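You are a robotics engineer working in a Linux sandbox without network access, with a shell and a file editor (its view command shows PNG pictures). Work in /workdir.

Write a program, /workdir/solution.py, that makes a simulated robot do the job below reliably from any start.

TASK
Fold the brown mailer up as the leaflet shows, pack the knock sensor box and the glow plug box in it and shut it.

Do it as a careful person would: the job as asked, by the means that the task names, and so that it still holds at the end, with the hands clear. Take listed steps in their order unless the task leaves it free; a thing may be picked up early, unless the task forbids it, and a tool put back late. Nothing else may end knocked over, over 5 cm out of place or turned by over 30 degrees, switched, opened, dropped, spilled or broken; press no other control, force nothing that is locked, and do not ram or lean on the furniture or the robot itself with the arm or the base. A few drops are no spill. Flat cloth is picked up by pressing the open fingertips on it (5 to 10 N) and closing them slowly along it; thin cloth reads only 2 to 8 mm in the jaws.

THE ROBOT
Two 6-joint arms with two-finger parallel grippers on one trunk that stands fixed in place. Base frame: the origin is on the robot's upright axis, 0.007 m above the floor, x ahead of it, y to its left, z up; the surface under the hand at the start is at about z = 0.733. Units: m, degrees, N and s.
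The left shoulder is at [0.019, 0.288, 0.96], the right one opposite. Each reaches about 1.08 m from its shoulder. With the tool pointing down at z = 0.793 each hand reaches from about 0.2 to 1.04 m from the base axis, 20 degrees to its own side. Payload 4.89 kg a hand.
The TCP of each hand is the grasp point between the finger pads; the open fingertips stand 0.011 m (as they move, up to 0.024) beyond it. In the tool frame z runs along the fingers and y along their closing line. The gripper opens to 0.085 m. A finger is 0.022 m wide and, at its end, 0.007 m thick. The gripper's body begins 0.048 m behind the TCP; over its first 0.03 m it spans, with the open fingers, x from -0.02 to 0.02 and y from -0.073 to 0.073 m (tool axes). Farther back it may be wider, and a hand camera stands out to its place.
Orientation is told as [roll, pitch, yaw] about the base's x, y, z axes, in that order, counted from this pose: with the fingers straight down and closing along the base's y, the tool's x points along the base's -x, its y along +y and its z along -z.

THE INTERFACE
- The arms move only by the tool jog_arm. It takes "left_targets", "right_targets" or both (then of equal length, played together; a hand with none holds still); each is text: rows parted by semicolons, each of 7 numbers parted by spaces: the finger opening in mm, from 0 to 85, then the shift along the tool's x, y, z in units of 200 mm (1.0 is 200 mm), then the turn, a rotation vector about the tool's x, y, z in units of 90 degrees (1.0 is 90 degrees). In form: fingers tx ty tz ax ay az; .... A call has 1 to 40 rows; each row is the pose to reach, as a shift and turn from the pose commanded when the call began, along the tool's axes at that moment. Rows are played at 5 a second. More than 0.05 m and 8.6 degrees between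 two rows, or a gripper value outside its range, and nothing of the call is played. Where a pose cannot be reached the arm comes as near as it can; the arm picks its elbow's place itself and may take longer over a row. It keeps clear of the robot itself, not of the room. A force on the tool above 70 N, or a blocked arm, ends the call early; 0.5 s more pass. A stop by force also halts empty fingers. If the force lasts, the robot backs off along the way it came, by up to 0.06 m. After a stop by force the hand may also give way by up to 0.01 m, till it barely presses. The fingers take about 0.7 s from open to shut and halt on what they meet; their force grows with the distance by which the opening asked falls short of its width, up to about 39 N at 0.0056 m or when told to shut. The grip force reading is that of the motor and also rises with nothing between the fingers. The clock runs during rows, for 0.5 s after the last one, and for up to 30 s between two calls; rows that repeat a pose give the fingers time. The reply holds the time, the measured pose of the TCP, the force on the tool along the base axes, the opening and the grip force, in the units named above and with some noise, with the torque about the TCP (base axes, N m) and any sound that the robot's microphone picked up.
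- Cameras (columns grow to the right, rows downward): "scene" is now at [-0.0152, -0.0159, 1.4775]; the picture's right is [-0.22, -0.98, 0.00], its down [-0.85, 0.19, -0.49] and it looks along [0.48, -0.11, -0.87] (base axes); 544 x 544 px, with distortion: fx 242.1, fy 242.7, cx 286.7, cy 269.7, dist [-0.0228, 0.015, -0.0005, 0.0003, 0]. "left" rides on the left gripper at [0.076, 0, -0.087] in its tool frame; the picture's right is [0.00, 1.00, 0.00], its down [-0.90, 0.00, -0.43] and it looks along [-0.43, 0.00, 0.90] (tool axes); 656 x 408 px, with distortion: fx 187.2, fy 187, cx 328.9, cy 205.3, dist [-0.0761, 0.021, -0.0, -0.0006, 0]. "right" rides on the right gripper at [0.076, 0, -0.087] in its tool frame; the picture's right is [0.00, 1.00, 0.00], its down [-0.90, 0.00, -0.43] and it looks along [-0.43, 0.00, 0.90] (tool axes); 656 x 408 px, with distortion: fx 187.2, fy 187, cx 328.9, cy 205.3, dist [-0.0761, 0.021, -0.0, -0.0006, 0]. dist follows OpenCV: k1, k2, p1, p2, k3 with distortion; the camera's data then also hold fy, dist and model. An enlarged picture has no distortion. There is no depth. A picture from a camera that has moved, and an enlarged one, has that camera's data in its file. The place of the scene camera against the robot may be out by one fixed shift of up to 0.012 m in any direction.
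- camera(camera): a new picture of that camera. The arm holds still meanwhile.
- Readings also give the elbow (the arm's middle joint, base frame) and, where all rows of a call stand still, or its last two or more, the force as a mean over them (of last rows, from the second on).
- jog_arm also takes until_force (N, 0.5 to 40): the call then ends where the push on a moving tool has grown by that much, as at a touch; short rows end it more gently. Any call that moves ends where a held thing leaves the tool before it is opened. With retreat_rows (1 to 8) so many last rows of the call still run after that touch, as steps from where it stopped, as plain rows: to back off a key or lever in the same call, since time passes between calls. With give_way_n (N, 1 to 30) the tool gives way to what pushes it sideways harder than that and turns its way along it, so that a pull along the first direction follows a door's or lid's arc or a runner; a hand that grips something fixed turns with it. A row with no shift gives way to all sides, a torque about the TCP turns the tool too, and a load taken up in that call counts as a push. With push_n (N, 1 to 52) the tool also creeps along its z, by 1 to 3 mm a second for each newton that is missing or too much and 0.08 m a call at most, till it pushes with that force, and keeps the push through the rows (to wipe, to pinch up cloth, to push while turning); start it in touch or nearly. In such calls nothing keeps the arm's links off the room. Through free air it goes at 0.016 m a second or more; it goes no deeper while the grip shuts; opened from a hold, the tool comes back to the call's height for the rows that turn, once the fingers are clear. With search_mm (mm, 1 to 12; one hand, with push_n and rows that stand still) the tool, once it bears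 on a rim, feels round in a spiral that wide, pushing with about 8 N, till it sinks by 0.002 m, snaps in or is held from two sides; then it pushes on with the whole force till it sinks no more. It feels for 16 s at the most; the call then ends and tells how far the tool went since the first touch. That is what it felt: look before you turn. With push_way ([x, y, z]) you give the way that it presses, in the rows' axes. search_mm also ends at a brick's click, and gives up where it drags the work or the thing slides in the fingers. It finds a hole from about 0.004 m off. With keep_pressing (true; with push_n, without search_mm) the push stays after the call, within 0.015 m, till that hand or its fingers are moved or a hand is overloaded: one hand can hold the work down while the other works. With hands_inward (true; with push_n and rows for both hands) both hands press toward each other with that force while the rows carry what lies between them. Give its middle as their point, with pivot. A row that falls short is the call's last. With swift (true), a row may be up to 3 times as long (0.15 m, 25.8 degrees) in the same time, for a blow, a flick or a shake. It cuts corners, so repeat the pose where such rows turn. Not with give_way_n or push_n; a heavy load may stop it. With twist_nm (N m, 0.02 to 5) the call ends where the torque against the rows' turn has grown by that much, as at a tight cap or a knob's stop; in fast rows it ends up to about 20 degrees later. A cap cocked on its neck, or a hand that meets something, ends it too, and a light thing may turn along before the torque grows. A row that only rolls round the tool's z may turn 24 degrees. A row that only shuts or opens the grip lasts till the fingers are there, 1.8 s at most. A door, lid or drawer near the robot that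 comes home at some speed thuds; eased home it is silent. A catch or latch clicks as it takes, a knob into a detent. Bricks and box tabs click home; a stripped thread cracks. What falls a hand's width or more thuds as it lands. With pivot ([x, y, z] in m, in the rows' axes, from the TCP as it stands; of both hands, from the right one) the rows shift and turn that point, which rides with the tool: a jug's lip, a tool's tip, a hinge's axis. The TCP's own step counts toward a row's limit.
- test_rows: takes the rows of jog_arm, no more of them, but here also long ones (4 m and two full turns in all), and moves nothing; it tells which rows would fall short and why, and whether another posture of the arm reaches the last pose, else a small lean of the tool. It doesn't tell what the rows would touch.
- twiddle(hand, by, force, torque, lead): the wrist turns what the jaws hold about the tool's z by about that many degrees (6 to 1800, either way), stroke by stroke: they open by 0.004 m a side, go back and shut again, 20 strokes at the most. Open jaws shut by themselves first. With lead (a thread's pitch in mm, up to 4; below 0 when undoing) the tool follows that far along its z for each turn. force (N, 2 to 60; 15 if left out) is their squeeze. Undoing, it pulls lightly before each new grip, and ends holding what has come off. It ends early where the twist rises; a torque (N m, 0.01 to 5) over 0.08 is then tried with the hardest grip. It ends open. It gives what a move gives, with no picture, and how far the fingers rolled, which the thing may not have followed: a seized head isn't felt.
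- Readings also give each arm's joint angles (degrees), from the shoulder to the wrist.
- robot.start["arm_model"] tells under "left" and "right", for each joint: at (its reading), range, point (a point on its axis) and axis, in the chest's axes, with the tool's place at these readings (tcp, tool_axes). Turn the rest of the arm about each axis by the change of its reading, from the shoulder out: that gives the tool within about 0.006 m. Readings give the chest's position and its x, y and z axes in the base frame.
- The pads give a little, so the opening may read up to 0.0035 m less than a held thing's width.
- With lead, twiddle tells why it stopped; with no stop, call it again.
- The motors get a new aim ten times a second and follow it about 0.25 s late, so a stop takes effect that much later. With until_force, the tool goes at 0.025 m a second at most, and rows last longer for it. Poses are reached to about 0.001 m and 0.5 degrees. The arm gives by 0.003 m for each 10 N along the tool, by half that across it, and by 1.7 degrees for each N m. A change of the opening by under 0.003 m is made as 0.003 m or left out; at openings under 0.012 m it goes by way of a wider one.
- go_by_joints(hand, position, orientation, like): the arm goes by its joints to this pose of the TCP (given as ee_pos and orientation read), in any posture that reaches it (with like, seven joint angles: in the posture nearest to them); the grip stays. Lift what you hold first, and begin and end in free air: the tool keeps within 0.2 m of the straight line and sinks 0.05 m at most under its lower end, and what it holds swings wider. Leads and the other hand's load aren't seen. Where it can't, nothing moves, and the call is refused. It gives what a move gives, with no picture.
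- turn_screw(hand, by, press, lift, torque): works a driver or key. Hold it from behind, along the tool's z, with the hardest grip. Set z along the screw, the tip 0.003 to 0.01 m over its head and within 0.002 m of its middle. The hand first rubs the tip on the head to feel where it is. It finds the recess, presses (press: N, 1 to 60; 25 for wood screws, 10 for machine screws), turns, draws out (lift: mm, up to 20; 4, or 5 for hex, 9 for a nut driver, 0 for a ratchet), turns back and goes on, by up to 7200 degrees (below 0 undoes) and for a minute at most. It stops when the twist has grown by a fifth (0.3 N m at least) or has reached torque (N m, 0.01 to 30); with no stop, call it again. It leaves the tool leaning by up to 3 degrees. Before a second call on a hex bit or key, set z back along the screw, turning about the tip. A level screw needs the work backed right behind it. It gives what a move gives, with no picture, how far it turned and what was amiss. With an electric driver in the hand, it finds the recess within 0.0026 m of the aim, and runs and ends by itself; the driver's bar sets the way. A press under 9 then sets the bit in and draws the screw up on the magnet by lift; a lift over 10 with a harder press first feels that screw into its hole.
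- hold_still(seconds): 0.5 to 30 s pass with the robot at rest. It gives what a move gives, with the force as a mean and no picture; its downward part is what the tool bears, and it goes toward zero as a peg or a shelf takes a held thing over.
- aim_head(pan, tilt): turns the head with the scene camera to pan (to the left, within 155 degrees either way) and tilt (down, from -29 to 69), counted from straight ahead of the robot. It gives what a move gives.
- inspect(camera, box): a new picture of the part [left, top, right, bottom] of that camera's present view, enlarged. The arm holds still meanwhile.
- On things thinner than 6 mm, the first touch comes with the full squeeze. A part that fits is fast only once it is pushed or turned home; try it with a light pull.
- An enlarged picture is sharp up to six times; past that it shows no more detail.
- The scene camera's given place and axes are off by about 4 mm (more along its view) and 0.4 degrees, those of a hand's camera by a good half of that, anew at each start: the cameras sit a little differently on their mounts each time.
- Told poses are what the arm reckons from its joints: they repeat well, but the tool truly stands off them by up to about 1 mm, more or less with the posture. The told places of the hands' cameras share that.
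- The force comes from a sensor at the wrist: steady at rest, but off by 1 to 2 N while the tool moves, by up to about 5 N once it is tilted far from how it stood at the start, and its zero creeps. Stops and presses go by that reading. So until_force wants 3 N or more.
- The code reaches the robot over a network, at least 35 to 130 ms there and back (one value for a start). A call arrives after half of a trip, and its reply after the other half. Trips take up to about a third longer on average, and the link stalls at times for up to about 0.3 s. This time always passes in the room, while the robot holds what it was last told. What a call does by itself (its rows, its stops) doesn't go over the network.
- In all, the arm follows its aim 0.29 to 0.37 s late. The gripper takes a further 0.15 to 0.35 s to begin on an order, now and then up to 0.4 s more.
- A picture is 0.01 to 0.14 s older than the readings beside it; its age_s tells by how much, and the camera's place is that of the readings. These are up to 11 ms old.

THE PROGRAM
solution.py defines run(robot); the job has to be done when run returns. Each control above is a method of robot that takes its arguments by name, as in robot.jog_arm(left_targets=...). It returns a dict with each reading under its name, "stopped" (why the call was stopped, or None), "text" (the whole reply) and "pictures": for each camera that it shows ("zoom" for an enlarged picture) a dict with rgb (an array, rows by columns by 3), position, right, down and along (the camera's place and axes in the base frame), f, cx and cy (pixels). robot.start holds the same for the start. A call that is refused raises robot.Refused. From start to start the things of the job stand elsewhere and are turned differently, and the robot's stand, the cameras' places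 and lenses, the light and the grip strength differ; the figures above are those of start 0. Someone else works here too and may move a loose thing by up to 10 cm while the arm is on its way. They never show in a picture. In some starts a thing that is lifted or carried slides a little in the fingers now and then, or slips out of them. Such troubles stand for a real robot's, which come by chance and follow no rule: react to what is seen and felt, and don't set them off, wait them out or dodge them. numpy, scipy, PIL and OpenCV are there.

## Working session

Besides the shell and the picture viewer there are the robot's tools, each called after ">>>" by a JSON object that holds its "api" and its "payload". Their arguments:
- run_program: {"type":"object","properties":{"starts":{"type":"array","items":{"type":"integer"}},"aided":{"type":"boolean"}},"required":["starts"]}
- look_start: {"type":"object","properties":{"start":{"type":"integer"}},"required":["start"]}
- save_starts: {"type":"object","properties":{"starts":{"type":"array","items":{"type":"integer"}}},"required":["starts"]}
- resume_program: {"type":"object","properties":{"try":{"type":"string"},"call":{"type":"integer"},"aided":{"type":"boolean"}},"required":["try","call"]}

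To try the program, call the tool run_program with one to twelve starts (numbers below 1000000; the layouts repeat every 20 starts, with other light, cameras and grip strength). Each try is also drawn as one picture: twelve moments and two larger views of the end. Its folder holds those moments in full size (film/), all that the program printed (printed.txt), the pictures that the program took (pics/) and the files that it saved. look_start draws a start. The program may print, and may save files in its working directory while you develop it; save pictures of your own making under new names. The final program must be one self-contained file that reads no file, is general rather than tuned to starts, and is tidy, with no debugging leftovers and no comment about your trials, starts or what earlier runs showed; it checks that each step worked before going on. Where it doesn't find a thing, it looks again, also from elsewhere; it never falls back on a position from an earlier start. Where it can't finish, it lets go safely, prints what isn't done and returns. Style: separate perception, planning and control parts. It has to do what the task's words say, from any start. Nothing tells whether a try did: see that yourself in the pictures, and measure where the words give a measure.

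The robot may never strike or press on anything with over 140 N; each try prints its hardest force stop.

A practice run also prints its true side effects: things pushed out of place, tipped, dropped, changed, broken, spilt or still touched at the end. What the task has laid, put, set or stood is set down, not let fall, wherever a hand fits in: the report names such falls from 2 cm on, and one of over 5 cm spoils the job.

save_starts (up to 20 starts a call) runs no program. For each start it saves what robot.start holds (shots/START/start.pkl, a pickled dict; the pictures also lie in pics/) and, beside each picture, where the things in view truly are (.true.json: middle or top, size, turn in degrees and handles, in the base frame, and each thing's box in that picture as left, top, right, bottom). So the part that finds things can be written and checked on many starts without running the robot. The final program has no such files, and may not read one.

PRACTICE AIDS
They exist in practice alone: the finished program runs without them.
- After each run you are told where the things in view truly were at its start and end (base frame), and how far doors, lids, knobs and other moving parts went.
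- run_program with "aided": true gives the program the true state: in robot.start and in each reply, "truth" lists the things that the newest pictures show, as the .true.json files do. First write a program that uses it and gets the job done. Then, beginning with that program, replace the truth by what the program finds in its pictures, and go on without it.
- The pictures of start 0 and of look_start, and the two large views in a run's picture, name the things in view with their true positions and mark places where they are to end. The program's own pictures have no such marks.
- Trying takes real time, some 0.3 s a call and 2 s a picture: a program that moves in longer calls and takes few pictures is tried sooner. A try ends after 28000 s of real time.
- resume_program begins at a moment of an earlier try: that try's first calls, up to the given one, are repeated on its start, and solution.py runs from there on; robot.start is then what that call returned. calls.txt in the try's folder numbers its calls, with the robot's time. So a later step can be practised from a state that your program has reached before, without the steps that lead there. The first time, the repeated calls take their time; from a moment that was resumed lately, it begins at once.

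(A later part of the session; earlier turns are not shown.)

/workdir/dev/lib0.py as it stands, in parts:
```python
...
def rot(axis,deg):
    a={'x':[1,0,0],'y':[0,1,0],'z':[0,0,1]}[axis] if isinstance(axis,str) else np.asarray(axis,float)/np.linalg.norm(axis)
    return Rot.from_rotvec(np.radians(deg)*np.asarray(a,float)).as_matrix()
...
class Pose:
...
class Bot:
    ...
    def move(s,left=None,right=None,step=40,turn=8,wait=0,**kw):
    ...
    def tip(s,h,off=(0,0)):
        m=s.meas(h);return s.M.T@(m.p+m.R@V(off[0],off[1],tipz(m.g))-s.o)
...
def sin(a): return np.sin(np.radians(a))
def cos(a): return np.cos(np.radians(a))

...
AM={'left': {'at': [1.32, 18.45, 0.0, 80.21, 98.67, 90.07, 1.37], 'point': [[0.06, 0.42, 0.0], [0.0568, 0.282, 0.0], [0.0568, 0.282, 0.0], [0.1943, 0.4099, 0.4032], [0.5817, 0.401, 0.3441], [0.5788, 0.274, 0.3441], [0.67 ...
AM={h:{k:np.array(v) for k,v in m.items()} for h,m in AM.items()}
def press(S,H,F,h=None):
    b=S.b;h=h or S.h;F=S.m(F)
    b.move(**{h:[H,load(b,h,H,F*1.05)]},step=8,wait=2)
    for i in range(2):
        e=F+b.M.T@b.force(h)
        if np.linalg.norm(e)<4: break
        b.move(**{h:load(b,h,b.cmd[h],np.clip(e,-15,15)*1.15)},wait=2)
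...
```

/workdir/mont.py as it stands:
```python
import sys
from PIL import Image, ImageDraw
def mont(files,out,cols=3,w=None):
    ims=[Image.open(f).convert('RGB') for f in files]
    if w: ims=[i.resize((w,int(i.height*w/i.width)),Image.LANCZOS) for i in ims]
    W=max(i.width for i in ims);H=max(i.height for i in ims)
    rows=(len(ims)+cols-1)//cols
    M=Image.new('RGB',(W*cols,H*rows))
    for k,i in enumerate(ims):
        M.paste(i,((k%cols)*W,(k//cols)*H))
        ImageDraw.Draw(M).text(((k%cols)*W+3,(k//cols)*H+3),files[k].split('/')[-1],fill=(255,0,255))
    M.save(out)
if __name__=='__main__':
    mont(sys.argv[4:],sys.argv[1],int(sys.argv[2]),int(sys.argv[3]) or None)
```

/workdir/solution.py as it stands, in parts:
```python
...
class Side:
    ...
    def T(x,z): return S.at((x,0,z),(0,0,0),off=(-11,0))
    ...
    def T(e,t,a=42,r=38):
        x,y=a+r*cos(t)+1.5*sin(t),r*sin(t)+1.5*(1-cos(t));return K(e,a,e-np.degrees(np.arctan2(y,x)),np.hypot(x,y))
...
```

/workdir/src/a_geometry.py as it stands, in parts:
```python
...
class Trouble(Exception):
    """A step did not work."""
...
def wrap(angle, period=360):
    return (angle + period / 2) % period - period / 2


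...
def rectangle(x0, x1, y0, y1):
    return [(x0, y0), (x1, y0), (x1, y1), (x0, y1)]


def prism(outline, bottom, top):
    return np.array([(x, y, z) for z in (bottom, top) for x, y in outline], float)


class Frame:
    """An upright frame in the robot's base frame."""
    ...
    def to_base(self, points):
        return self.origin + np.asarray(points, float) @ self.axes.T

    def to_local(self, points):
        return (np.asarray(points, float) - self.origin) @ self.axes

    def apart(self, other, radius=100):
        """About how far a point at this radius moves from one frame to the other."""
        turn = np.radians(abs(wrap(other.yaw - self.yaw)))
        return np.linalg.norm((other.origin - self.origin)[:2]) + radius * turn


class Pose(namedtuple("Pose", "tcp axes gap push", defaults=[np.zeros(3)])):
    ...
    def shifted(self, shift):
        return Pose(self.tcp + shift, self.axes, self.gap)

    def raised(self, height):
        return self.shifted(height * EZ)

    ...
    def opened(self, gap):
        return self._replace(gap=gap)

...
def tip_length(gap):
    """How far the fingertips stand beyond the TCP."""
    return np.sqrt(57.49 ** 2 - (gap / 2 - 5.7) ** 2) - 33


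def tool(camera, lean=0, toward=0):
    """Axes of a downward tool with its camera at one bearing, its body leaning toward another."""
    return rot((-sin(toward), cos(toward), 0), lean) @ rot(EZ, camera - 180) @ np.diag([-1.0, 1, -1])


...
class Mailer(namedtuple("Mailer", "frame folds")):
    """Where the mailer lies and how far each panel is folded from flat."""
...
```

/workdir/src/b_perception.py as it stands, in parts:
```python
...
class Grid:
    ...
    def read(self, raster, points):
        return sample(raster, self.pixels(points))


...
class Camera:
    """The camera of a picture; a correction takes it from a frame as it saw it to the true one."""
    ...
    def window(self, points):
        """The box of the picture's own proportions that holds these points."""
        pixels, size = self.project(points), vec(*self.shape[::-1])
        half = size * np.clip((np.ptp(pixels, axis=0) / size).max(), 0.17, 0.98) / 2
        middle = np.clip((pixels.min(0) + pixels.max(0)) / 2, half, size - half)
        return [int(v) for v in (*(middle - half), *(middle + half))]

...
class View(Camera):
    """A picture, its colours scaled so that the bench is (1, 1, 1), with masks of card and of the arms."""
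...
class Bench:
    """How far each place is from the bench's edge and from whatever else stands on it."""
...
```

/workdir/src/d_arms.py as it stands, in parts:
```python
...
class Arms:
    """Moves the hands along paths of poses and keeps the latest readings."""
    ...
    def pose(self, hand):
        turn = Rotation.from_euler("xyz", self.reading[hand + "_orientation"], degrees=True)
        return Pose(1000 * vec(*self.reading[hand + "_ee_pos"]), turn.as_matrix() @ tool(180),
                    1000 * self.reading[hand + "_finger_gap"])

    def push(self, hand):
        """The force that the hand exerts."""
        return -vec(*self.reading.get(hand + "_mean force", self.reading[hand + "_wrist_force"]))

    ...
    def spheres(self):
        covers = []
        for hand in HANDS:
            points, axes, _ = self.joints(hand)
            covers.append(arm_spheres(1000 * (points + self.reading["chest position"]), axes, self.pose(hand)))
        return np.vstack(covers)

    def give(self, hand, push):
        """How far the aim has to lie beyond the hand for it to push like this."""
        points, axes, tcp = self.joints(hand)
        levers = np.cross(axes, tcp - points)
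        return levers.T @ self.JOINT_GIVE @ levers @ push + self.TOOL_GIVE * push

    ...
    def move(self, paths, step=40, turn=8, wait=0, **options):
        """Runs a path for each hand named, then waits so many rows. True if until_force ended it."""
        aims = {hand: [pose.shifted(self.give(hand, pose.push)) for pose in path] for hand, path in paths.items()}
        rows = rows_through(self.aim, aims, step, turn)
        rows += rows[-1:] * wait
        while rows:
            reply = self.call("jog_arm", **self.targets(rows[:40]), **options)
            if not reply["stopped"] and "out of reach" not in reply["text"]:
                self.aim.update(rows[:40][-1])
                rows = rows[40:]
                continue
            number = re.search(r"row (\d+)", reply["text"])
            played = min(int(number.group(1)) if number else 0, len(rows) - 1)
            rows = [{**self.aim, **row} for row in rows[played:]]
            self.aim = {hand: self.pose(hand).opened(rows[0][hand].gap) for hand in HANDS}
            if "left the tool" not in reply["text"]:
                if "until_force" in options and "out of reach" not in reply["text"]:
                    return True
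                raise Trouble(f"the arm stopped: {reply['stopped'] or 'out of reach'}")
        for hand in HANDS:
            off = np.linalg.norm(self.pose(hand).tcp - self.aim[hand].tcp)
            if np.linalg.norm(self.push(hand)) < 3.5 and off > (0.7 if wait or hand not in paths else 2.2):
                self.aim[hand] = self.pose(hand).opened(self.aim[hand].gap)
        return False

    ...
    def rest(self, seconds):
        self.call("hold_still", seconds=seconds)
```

```bash
cd /workdir && grep -h -o "stopped in row.\{0,150\}\|row [0-9]*.\{0,40\}out of reach.\{0,100\}" runs/*/log.txt runs/*/printed.txt 2>/dev/null | sed 's/[0-9.]\+/N/g' | sort | uniq -c | sort -rn | head -12
cat > src/c_planning.py <<'E'


# =============================================================================================
# Planning
# =============================================================================================

PARKED = {"left": Pose(vec(430, 400, 1080), tool(180), 0), "right": Pose(vec(430, -400, 1080), tool(180), 0)}
MIDDLE = vec(0, 80, 0)            # of the flat blank


class Side:
    """Makes poses from places written for work on the mailer's right side; mirrors them for its left."""

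    def __init__(self, frame, worker):
        self.frame, self.worker, self.holder = frame, worker, HANDS[1 - HANDS.index(worker)]
        self.sign = 1 if worker == "right" else -1
        self.axes = frame.axes * (self.sign, 1, 1)

    def at(self, tip, axes, gap=0, edge=(0, 0), push=(0, 0, 0)):
        """The pose that puts a point of the fingers' end (edge, in tool axes) at tip."""
        tcp = vec(*tip) - axes @ vec(*edge, tip_length(gap))
        return Pose(self.frame.origin + self.axes @ tcp, self.axes @ axes * (1, self.sign, 1), gap, self.axes @ push)

    def place_of(self, pose, edge=(0, 0)):
        return (pose.tip((edge[0], self.sign * edge[1])) - self.frame.origin) @ self.axes


def slide_frames(start, end):
    """The frames that the blank passes as it slides and turns about its middle."""
    turn, frames = wrap(end.yaw - start.yaw), []
    for share in np.linspace(0, 1, int(start.apart(end, 200) / 15) + 2):
        yaw = start.yaw + share * turn
        middle = (1 - share) * start.to_base(MIDDLE) + share * end.to_base(MIDDLE)
        frames.append(Frame(middle - rot(EZ, yaw) @ MIDDLE, yaw))
    return frames


def plan_slide(frames, bench):
    """Paths for two fingertips that press on the flat blank, far apart, and lead it through these frames."""
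    spots = [(s * x, y, CARD) for s in (-1, 1)
             for x, y in ((189, 0), (120, 0), (110, -85), (102, 185), (35, 257), (45, -88), (45, 175))]
    tracks = np.array([frame.to_base(spots) for frame in frames])
    usable = np.flatnonzero(((bench.grid.read(bench.inside, tracks) > 30) & (tracks[..., 0] > 290)).all(0))
    if len(usable) < 2:
        raise Trouble("too little of the blank lies on the bench")
    pair = max(((a, b) for a in usable for b in usable), key=lambda ab: (tracks[:, ab[0], 1] - tracks[:, ab[1], 1]).min())
    midway = frames[len(frames) // 2].yaw
    return {hand: [Pose(point + tip_length(0) * EZ, tool(180 + frame.yaw - midway), 0, -12 * EZ)
                   for point, frame in zip(tracks[:, spot], frames)] for hand, spot in zip(HANDS, pair)}
E
cat > dev/hook.py <<'E'

# ---------------------------------------------------------------- dev hook
import time,pickle,json,os
np.set_printoptions(precision=1,suppress=True,linewidth=200)
class D: T={};n=0;seen={};new=set();t0=time.time();frame=None;keep=True
def out(*a):
    with open('log.txt','a') as f: print(*a,file=f)
def _note(r):
    D.new=set()
    for t in r.get('truth') or []: D.T[t['name']]=t;D.new.add(t['name'])
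def true_frame():
    m=D.T['brown mailer'];yaw=m['yaw'];M=rot(EZ,yaw)[:2,:2]
    P={'back wall':(0,56.5),'front wall':(0,-56.5),'left outer wall':(-88.2,0),'right outer wall':(88.2,0)}
    A=[(0,0)];B=[vec(*m['centre'][:2])*1000]
    for n in D.new:
        if n[13:] in P: A.append(P[n[13:]]);B.append(vec(*D.T[n]['pivot'][:2])*1000)
    o=(np.array(B)-np.array(A,float)@M.T).mean(0);num=den=0
    for n in D.new:
        k=n[13:];t=D.T[n]
        for key in('centre','pivot'):
            if key not in t or not n.startswith('brown'): continue
            q=M.T@(vec(*t[key][:2])*1000-o)
            if k.endswith(('er wall','wall top')): num+=q[0]*q[1];den+=q[0]**2
            if k in('back wall','front wall','lid','tuck flap'): num-=q[0]*q[1];den+=q[1]**2
    return Frame((*o,m['foot_top_z'][0]*1000),wrap(yaw+np.degrees(num/(den+3000))+90)-90)
def true_folds():
    return {n[13:].replace('wall top','rim').replace('lid wing','wing').replace('tuck flap','tuck'):t['now'] for n,t in D.T.items() if n.startswith('brown') and 'now' in t}
_call=Arms.call;_init=Arms.__init__
def call(s,control,**k):
    r=_call(s,control,**k);D.n+=1;_note(r)
    extra=[l for l in r['text'].split('\n') if l and not l.startswith(('left_','right_','chest','head ','time_s','left joints allow','right joints allow'))]
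    if extra and control in('jog_arm','hold_still','go_by_joints'): out('   >> #%d'%D.n,[e[:100] for e in extra])
    if control in('camera','inspect') and D.keep:
        P=dict(next(iter(r['pictures'].values())));P['rgb']=cv2.imencode('.png',P['rgb'])[1]
        pickle.dump(dict(P=P,cam=k['camera'],sph=s.spheres(),T=dict(D.T),new=D.new),open('p%03d.pkl'%D.n,'wb'))
    return r
def init(s,robot):
    if 'arm_model' not in robot.start: robot.start['arm_model']=AM
    _init(s,robot);_note(robot.start);D.arms=s
Arms.call=call;Arms.__init__=init
def log(tag=''):
    s=D.arms;t='';F=true_frame() if D.T else D.frame
    if F is None: return out(tag,'#%d'%D.n)
    for h in HANDS:
        p,f=s.pose(h).tip(),-s.push(h)@F.axes;o=D.seen.get(h)
        if o is None or np.abs(p-o[0]).max()>.8 or np.abs(f-o[1]).max()>2.5:
            D.seen[h]=(p,f)
            if p[2]<F.origin[2]+230: t+=' %s(%.0f %.0f %.1f)'%(h[0].upper(),*F.to_local(p))
            t+=('F(%.0f %.0f %.0f)'%tuple(f) if np.abs(f).max()>1.5 else '')
    if D.T:
        for k,v in [(''.join(w[0] for w in n.split()),a) for n,a in sorted(true_folds().items())]+[('x',F.origin[0]),('y',F.origin[1]),('yaw',F.yaw),('tilt',D.T['brown mailer']['tilt'])]:
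            if abs(v-D.seen.get(k,0))>=1.5: D.seen[k]=v;t+=' %s=%.0f'%(k,v)
    out(tag,'#%d'%D.n+t)
E
grep "^AM" dev/lib0.py >> dev/hook.py
cat > dev/x1.py <<'E'

def run(robot):
    A=Arms(robot);wide=robot.start['pictures']['scene']
    def scene(points): return View(A.call('inspect',camera='scene',box=Camera(wide).window(points))['pictures']['zoom'],A.spheres())
    A.move({h:[PARKED[h]] for h in HANDS});log('parked')
    F=true_frame();m=Mailer(F,{})
    v=scene(prism(rectangle(220,1000,-520,450),740,740));scene(F.to_base(prism(rectangle(-250,250,-150,315),0,0)))
    for c in CARTONS:
        if c.name in D.T: scene(1000*vec(*D.T[c.name]['centre'])+prism(rectangle(-100,100,-100,100),0,0))
    B=Bench(v,m,[])
    for cam in(90,180,270):
        A.move({'right':[Pose(F.to_base(MIDDLE)+(0,0,280),tool(cam),85)]},wait=2*(cam!=180))
        if cam!=180: A.call('camera',camera='right');A.call('inspect',camera='right',box=[80,0,576,308])
    log('looked')
    F=true_frame();mid=F.to_base(MIDDLE)-(20,0,0);goal=Frame(mid-rot(EZ,-90)@MIDDLE,-90);goal.origin[0]=np.clip(goal.origin[0],365,620);goal.origin[1]=0
    for i in range(3):
        F=true_frame()
        if F.apart(goal)<12: break
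        fr=[f for f in slide_frames(F,goal) if abs(wrap(f.yaw-F.yaw))<=55];paths=plan_slide(fr,B)
        A.move({h:[p[0].raised(100)] for h,p in paths.items()});A.press({h:p[0] for h,p in paths.items()});log('pressed')
        A.move(paths,step=20,wait=1);log('slid to %s %.0f'%(fr[-1].origin[:2],fr[-1].yaw))
        A.move({h:[p[-1].raised(100)] for h,p in paths.items()})
    S=Side(true_frame(),'right');H=S.at((-20,45,3),tool(150,30,150),edge=(11,0),push=(0,-7,-42));o=tool(-90,3.5,-90);E=(-11,0);X=30
    W=lambda p,**k:A.move({'right':p},**k)
    A.move({'right':[S.at((X+100,-130,100),o,edge=E),S.at((X,-130,60),o,edge=E)],'left':[H.raised(60)]});A.press({'left':H});log('held')
    scene(S.frame.to_base(prism(rectangle(-250,250,-150,315),0,0)))
    hinge=vec(X,-56.5,1.3);u=-EY;r=63
    P=lambda a,r,push=(0,0,0):S.at(hinge+r*(cos(a)*u+sin(a)*EZ),o,edge=E,push=push)
    W([P(0,r+9).raised(8),P(0,r+9,-3*EZ)],wait=1);hinge[2]=S.place_of(A.pose('right'),E)[2]
    W([P(0,r,-10*u-2.5*EZ)],step=5,wait=2);log('edge');hinge+=u*((S.place_of(A.pose('right'),E)-hinge)@u-r)
    W([P(a,r,-np.interp(a,[30,90],[13,8])*(cos(a)*u+sin(a)*EZ)+np.interp(a,[0,12,30,90],[0,250,250,150])/r*(cos(a)*EZ-sin(a)*u)) for a in np.r_[0,2,4,7,10,15:91:5]],wait=1);log('lifted')
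    Q=lambda a,r=52,push=(0,0,0):S.at((X,-56.5-r*cos(a)-1.5*sin(a),1.5+r*sin(a)-1.5*cos(a)),o,edge=E,push=push)
    back=S.at((X,-125,20),o,edge=E)
    W([S.at((X,-85,75),o,edge=E),back.raised(45),back]);log('off');scene(S.frame.to_base(prism(rectangle(-250,250,-150,315),0,0)))
    W([Q(60,30),Q(80,45)]+[Q(a) for a in range(90,141,10)]+[Q(150,52,(0,4,-11)),Q(166,52,(0,3,-18))],step=12);A.rest(6);log('166')
    for a in(130,110,100,90,80):
        W([Q(a+10),Q(a)],step=20,wait=3);out('  ',a,A.push('right')@S.axes,true_folds()['front wall'])
    W([Q(70),Q(70).raised(40)]);log('off');scene(S.frame.to_base(prism(rectangle(-250,250,-150,315),0,0)))
    A.move({h:[A.pose(h).raised(60).opened(0)] for h in HANDS})
E
cat > mk.sh <<'E'
cat src/[a-z]_*.py dev/hook.py "$@" > solution.py && python3 -m pyflakes solution.py 2>/dev/null | grep -v "imported but unused"; python3 -c "import runpy;runpy.run_path('solution.py')" && echo built
E
cat > logs.sh <<'E'
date; for d in $(ls -d runs/*|tail -${1:-1}); do echo "== $d"; cat $d/log.txt | sed 's/  */ /g; s/\[ /[/g; s/ \]/]/g' | grep -E "${2:-.}"; tail -8 $d/printed.txt; done
E
sh mk.sh dev/x1.py; python3 mock.py 2>&1 | tail -3
```

```text
     10 stopped in row N (right hand): the held thing left the tool; the commanded pose is now the measured one']
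      3 stopped in row N (left hand): the held thing left the tool; the commanded pose is now the measured one']
      2 stopped in row N (right hand): touch']
      1 stopped in row N (right hand): the force on the tool changed by as much as was asked; the commanded pose now lies on the row's line, as far along as the tool got"]
      1 stopped in row N (right hand): the force on the tool changed by as much as was asked; the commanded pose now lies on the row's line, as far along as the tool got [
      1 stopped in row N (left hand): touch']
      1 stopped in row N (left hand): the force on the tool changed by as much as was asked; the commanded pose now lies on the row's line, as far along as the tool got"]
      1 stopped in row N (left hand): the force on the tool changed by as much as was asked; the commanded pose now lies on the row's line, as far along as the tool got ["
      1 stopped in row N (left hand): the force on the tool changed by as much as was asked; the commanded pose now lies on the row's line, as far along as the tool got
built
    def scene(points): return View(A.call('inspect',camera='scene',box=Camera(wide).window(points))['pictures']['zoom'],A.spheres())
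                                   ~~~~~~~~~~~~~~~~~~~~~~~~~~~~~~~~~~~~~~~~~~~~~~~~~~~~~~~~~~~~~~~~~~~~~~~~~~~~^^^^^^^^
KeyError: 'zoom'
```

```bash
cd /workdir && python3 - <<'E'
s=open('src/d_arms.py').read()
s=s.replace('''            if "left the tool" not in reply["text"]:
                if "until_force" in options and "out of reach" not in reply["text"]:
                    return True
''','''            if reply["stopped"] == "touch":
                return True
            if "left the tool" not in reply["text"]:
''')
open('src/d_arms.py','w').write(s)
E
sh mk.sh dev/x1.py
```

```text
built
```

>>> {"api": "run_program", "payload": {"starts": [34], "aided": true}}

```text
start 34: the program crashed; ended at 22 s after 16 calls; force stops 1, the hardest at 70 N; side effects: return box left front ear is still touched; return box flap is still touched; picture: runs/037_start34/film.png
truly, at the start (base frame, m): brown mailer middle [0.451, 0.044, 0.739], turned 172.0 degrees; knock sensor box middle [0.325, -0.334, 0.746], turned 132.0 degrees; brown mailer inside top [0.45, 0.041, 0.74], turned 172.0 degrees; glow plug box middle [0.386, 0.259, 0.748], turned -58.0 degrees; brown mailer left lid wing middle [0.525, -0.143, 0.739], turned to 0.0 degrees (shut 90.0, open 0.0); brown mailer left back ear middle [0.548, -0.057, 0.739], turned to 0.0 degrees (shut 90.0, open 0.0); brown mailer lid middle [0.426, -0.128, 0.739], turned to -0.0 degrees (shut 90.0, open 0.0); brown mailer tuck flap middle [0.415, -0.21, 0.739], turned to -0.0 degrees (shut 90.0, open 0.0); leaflet middle [0.822, -0.041, 0.87], turned -95.0 degrees; brown mailer left inner wall middle [0.638, 0.018, 0.739], turned to 0.0 degrees (shut 90.0, open 0.0); brown mailer left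 wall top middle [0.604, 0.023, 0.739], turned to 0.0 degrees (shut 90.0, open 0.0); brown mailer back wall middle [0.438, -0.043, 0.739], turned to -0.0 degrees (shut 90.0, open 0.0); brown mailer left outer wall middle [0.57, 0.028, 0.739], turned to -0.0 degrees (shut 90.0, open 0.0); brown mailer front wall middle [0.463, 0.131, 0.739], turned to 0.0 degrees (shut 90.0, open 0.0); brown mailer left front ear middle [0.572, 0.115, 0.739], turned to -0.0 degrees (shut 90.0, open 0.0); brown mailer right lid wing middle [0.327, -0.114, 0.739], turned to 0.0 degrees (shut 90.0, open 0.0)
truly, at the end (base frame, m): brown mailer middle [0.425, 0.052, 0.739], turned -172.0 degrees; knock sensor box middle [0.325, -0.334, 0.746], turned 132.0 degrees; brown mailer inside top [0.426, 0.048, 0.74], turned -172.0 degrees; glow plug box middle [0.386, 0.259, 0.748], turned -58.0 degrees; brown mailer left front ear middle [0.521, 0.154, 0.739], turned to -0.0 degrees (shut 90.0, open 0.0); brown mailer tuck flap middle [0.463, -0.202, 0.739], turned to -0.0 degrees (shut 90.0, open 0.0); brown mailer lid middle [0.451, -0.12, 0.739], turned to 0.0 degrees (shut 90.0, open 0.0); brown mailer left outer wall middle [0.544, 0.07, 0.739], turned to 0.0 degrees (shut 90.0, open 0.0); brown mailer left wall top middle [0.579, 0.075, 0.739], turned to 0.0 degrees (shut 90.0, open 0.0); brown mailer front wall middle [0.413, 0.139, 0.739], turned to 0.0 degrees (shut 90.0, open 0.0); brown mailer right lid wing middle [0.352, -0.135, 0.739], turned to 0.0 degrees (shut 90.0, open 0.0); brown mailer left inner wall middle [0.612, 0.08, 0.739], turned to 0.0 degrees (shut 90.0, open 0.0); brown mailer left lid wing middle [0.55, -0.106, 0.739], turned to 0.0 degrees (shut 90.0, open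 0.0); brown mailer back wall middle [0.438, -0.035, 0.739], turned to -0.0 degrees (shut 90.0, open 0.0); brown mailer left back ear middle [0.547, -0.018, 0.739], turned to 0.0 degrees (shut 90.0, open 0.0); brown mailer right back ear middle [0.329, -0.05, 0.739], turned to 0.0 degrees (shut 90.0, open 0.0)
truly, parts that move: brown mailer left lid wing turns from 90 (shut) to 0 (open) degrees: 0 at the start, 0 to 0 on the way, 0 at the end; brown mailer left back ear turns from 90 (shut) to 0 (open) degrees: 0 at the start, 0 to 0 on the way, 0 at the end; brown mailer lid turns from 90 (shut) to 0 (open) degrees: -0 at the start, -0 to -0 on the way, 0 at the end; brown mailer tuck flap turns from 90 (shut) to 0 (open) degrees: -0 at the start, -0 to -0 on the way, -0 at the end; brown mailer left inner wall turns from 90 (shut) to 0 (open) degrees: 0 at the start, 0 to 0 on the way, 0 at the end; brown mailer left wall top turns from 90 (shut) to 0 (open) degrees: 0 at the start, 0 to 0 on the way, 0 at the end; brown mailer back wall turns from 90 (shut) to 0 (open) degrees: -0 at the start, -0 to -0 on the way, -0 at the end; brown mailer left outer wall turns from 90 (shut) to 0 (open) degrees: -0 at the start, -0 to -0 on the way, 0 at the end
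Traceback (most recent call last):
  File "solution.py", line 708, in run
    A.move(paths,step=20,wait=1);log('slid to %s %.0f'%(fr[-1].origin[:2],fr[-1].yaw))
    ~~~~~~^^^^^^^^^^^^^^^^^^^^^^
  File "solution.py", line 609, in move
    raise Trouble(f"the arm stopped: {reply['stopped'] or 'out of reach'}")
<run_path>.Trouble: the arm stopped: stopped in row 9 (right hand): the force on the tool passed its limit at 70 N (the readings are from after the stop); the commanded pose is now the measured one
```

```bash
cd /workdir && sh logs.sh 1
```

```text
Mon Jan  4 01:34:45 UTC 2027
== runs/037_start34
parked #1 x=451 y=44 yaw=-188
looked #12
pressed #15 L(-110 -85 2.8)F(1 -1 12) R(34 257 2.9)F(1 0 11)
 >> #16 ['stops so far: 1, the hardest at 70 N', 'stopped in row 9 (right hand): the force on the tool passed its limit at 70 N (the readings are from']
  File "solution.py", line 708, in run
    A.move(paths,step=20,wait=1);log('slid to %s %.0f'%(fr[-1].origin[:2],fr[-1].yaw))
    ~~~~~~^^^^^^^^^^^^^^^^^^^^^^
  File "solution.py", line 609, in move
    raise Trouble(f"the arm stopped: {reply['stopped'] or 'out of reach'}")
<run_path>.Trouble: the arm stopped: stopped in row 9 (right hand): the force on the tool passed its limit at 70 N (the readings are from after the stop); the commanded pose is now the measured one
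```

```bash
cd /workdir && ls runs/037_start34/film runs/037_start34/pics | tr '\n' ' '; python3 mont.py v/a.png 2 700 $(ls runs/037_start34/film/* | tail -2)
```

```text
runs/037_start34/film: 00_0s.png 01_0s.png 02_6s.png 03_6s.png 04_6s.png 05_13s.png 06_13s.png 07_18s.png 08_18s.png 09_18s.png 10_22s.png 11_22s.png  runs/037_start34/pics: 000_left.json 000_left.png 000_right.json 000_right.png 000_scene.json 000_scene.png 002_zoom.json 002_zoom.png 003_zoom.json 003_zoom.png 004_zoom.json 004_zoom.png 005_zoom.json 005_zoom.png 008_right.json 008_right.png 009_zoom.json 009_zoom.png 013_right.json 013_right.png 014_zoom.json 014_zoom.png 
```

View /workdir/v/a.png

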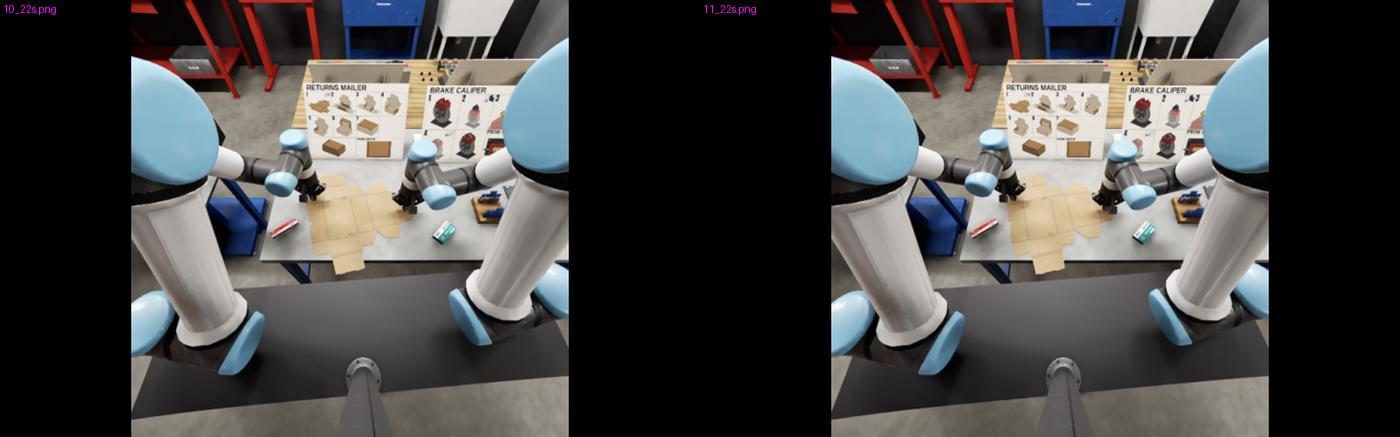

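```bash
cd /workdir && cat runs/037_start34/calls.txt | tail -4; cat > dev/x2.py <<'E'

def run(robot):
    A=Arms(robot);F=Frame((451,44,737),172);D.keep=False
    for h in HANDS: A.aim[h]=A.pose(h).shifted(A.give(h,A.push(h))).opened(0)
    mid=F.to_base(MIDDLE)-(20,0,0);goal=Frame(mid-rot(EZ,-90)@MIDDLE,-90);goal.origin[0]=365;goal.origin[1]=0
    fr=[f for f in slide_frames(F,goal) if abs(wrap(f.yaw-F.yaw))<=55]
    paths={h:[Pose(f.to_base(F.to_local(A.aim[h].tcp)),rot(EZ,f.yaw-F.yaw)@A.aim[h].axes,0) for f in fr] for h in HANDS}
    for i in range(0,len(fr),3):
        A.move({h:p[i:i+3] for h,p in paths.items()},step=5 if i<12 else 8);log('%s %.0f'%(fr[min(i+2,len(fr)-1)].origin[:2],fr[min(i+2,len(fr)-1)].yaw))
E
sh mk.sh dev/x2.py
```

```text
13 16.9 s jog_arm
14 18.4 s jog_arm
15 19.9 s jog_arm
16 22.2 s jog_arm
built
```

>>> {"api": "resume_program", "payload": {"try": "037_start34", "call": 15, "aided": true}}

```text
start 34: the program ran to its end; ended at 33 s after 6 calls; force stops 0; side effects: return box front is still touched; return box left front ear is still touched; return box flap is still touched; picture: runs/038_start34/film.png
truly, at the start (base frame, m): brown mailer middle [0.451, 0.044, 0.739], turned 172.0 degrees; knock sensor box middle [0.325, -0.334, 0.746], turned 132.0 degrees; brown mailer inside top [0.45, 0.041, 0.74], turned 172.0 degrees; glow plug box middle [0.386, 0.259, 0.748], turned -58.0 degrees; brown mailer left lid wing middle [0.525, -0.143, 0.739], turned to 0.0 degrees (shut 90.0, open 0.0); brown mailer left back ear middle [0.548, -0.057, 0.739], turned to 0.0 degrees (shut 90.0, open 0.0); brown mailer lid middle [0.426, -0.128, 0.739], turned to -0.0 degrees (shut 90.0, open 0.0); brown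 mailer tuck flap middle [0.415, -0.21, 0.739], turned to -0.0 degrees (shut 90.0, open 0.0); leaflet middle [0.822, -0.041, 0.87], turned -95.0 degrees; brown mailer left inner wall middle [0.638, 0.018, 0.739], turned to 0.0 degrees (shut 90.0, open 0.0); brown mailer left wall top middle [0.604, 0.023, 0.739], turned to 0.0 degrees (shut 90.0, open 0.0); brown mailer back wall middle [0.438, -0.043, 0.739], turned to -0.0 degrees (shut 90.0, open 0.0); brown mailer left outer wall middle [0.57, 0.028, 0.739], turned to -0.0 degrees (shut 90.0, open 0.0); brown mailer front wall middle [0.463, 0.131, 0.739], turned to 0.0 degrees (shut 90.0, open 0.0); brown mailer left front ear middle [0.572, 0.115, 0.739], turned to -0.0 degrees (shut 90.0, open 0.0); brown mailer right lid wing middle [0.327, -0.114, 0.739], turned to 0.0 degrees (shut 90.0, open 0.0)
truly, at the end (base frame, m): brown mailer middle [0.395, 0.045, 0.739], turned -140.0 degrees; knock sensor box middle [0.325, -0.334, 0.746], turned 132.0 degrees; brown mailer inside top [0.398, 0.042, 0.74], turned -140.0 degrees; glow plug box middle [0.386, 0.259, 0.748], turned -58.0 degrees; brown mailer left front ear middle [0.424, 0.182, 0.739], turned to 0.0 degrees (shut 90.0, open 0.0); brown mailer tuck flap middle [0.561, -0.152, 0.739], turned to -0.0 degrees (shut 90.0, open 0.0); brown mailer lid middle [0.507, -0.089, 0.739], turned to -0.0 degrees (shut 90.0, open 0.0); brown mailer front wall middle [0.339, 0.112, 0.739], turned to -0.0 degrees (shut 90.0, open 0.0); brown mailer left outer wall middle [0.487, 0.122, 0.739], turned to 0.0 degrees (shut 90.0, open 0.0); brown mailer right lid wing middle [0.431, -0.153, 0.739], turned to 0.0 degrees (shut 90.0, open 0.0); brown mailer left wall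 top middle [0.514, 0.145, 0.739], turned to 0.0 degrees (shut 90.0, open 0.0); brown mailer left inner wall middle [0.54, 0.167, 0.739], turned to -0.0 degrees (shut 90.0, open 0.0); brown mailer left lid wing middle [0.584, -0.024, 0.739], turned to 0.0 degrees (shut 90.0, open 0.0); brown mailer back wall middle [0.452, -0.023, 0.739], turned to -0.0 degrees (shut 90.0, open 0.0); brown mailer left back ear middle [0.535, 0.049, 0.739], turned to 0.0 degrees (shut 90.0, open 0.0); brown mailer right back ear middle [0.367, -0.092, 0.739], turned to 0.0 degrees (shut 90.0, open 0.0)
truly, parts that move: brown mailer left lid wing turns from 90 (shut) to 0 (open) degrees: 0 at the start, 0 to 0 on the way, 0 at the end; brown mailer left back ear turns from 90 (shut) to 0 (open) degrees: 0 at the start, 0 to 0 on the way, 0 at the end; brown mailer lid turns from 90 (shut) to 0 (open) degrees: -0 at the start, -0 to -0 on the way, -0 at the end; brown mailer tuck flap turns from 90 (shut) to 0 (open) degrees: -0 at the start, -0 to -0 on the way, -0 at the end; brown mailer left inner wall turns from 90 (shut) to 0 (open) degrees: 0 at the start, 0 to 0 on the way, -0 at the end; brown mailer left wall top turns from 90 (shut) to 0 (open) degrees: 0 at the start, 0 to 0 on the way, 0 at the end; brown mailer back wall turns from 90 (shut) to 0 (open) degrees: -0 at the start, -0 to -0 on the way, -0 at the end; brown mailer left outer wall turns from 90 (shut) to 0 (open) degrees: -0 at the start, -0 to -0 on the way, 0 at the end
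```

```bash
cd /workdir && sh logs.sh 1
```

```text
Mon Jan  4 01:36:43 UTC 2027
== runs/038_start34
[442.3 47.1] 179 #1 L(-108 -86 3.1)F(-2 4 10) R(33 257 2.7)F(6 0 13) x=444 y=47 yaw=-183
[429.1 49.8] 188 #2 L(-105 -88 3.0)F(-4 2 10) R(32 258 2.9)F(5 -1 13) x=432 y=50 yaw=-174
[416.3 50.2] 198 #3 L(-103 -89 3.0)F(-5 3 11) R(31 257 2.8)F(4 -1 12) x=421 yaw=-164
[404.3 48.4] 208 #4 L(-101 -90 2.8)F(-4 4 11) R(30 258 2.7)F(5 -1 14) x=410 yaw=-155
[393.3 44.5] 218 #5 L(-98 -92 3.0)F(-4 2 11) R(28 257 2.9)F(7 1 14) x=401 y=47 yaw=-146
[386.8 40.9] 224 #6 L(-96 -94 2.9)F(-4 2 11) R(27 257 2.7)F(7 -2 15) x=395 y=45 yaw=-140
```

```bash
cd /workdir && sed -i 's/A.move(paths,step=20,wait=1);log(.slid/A.move(paths,step=5,until_force=20);log('"'"'slid/' dev/x1.py && sh mk.sh dev/x1.py
```

```text
built
```

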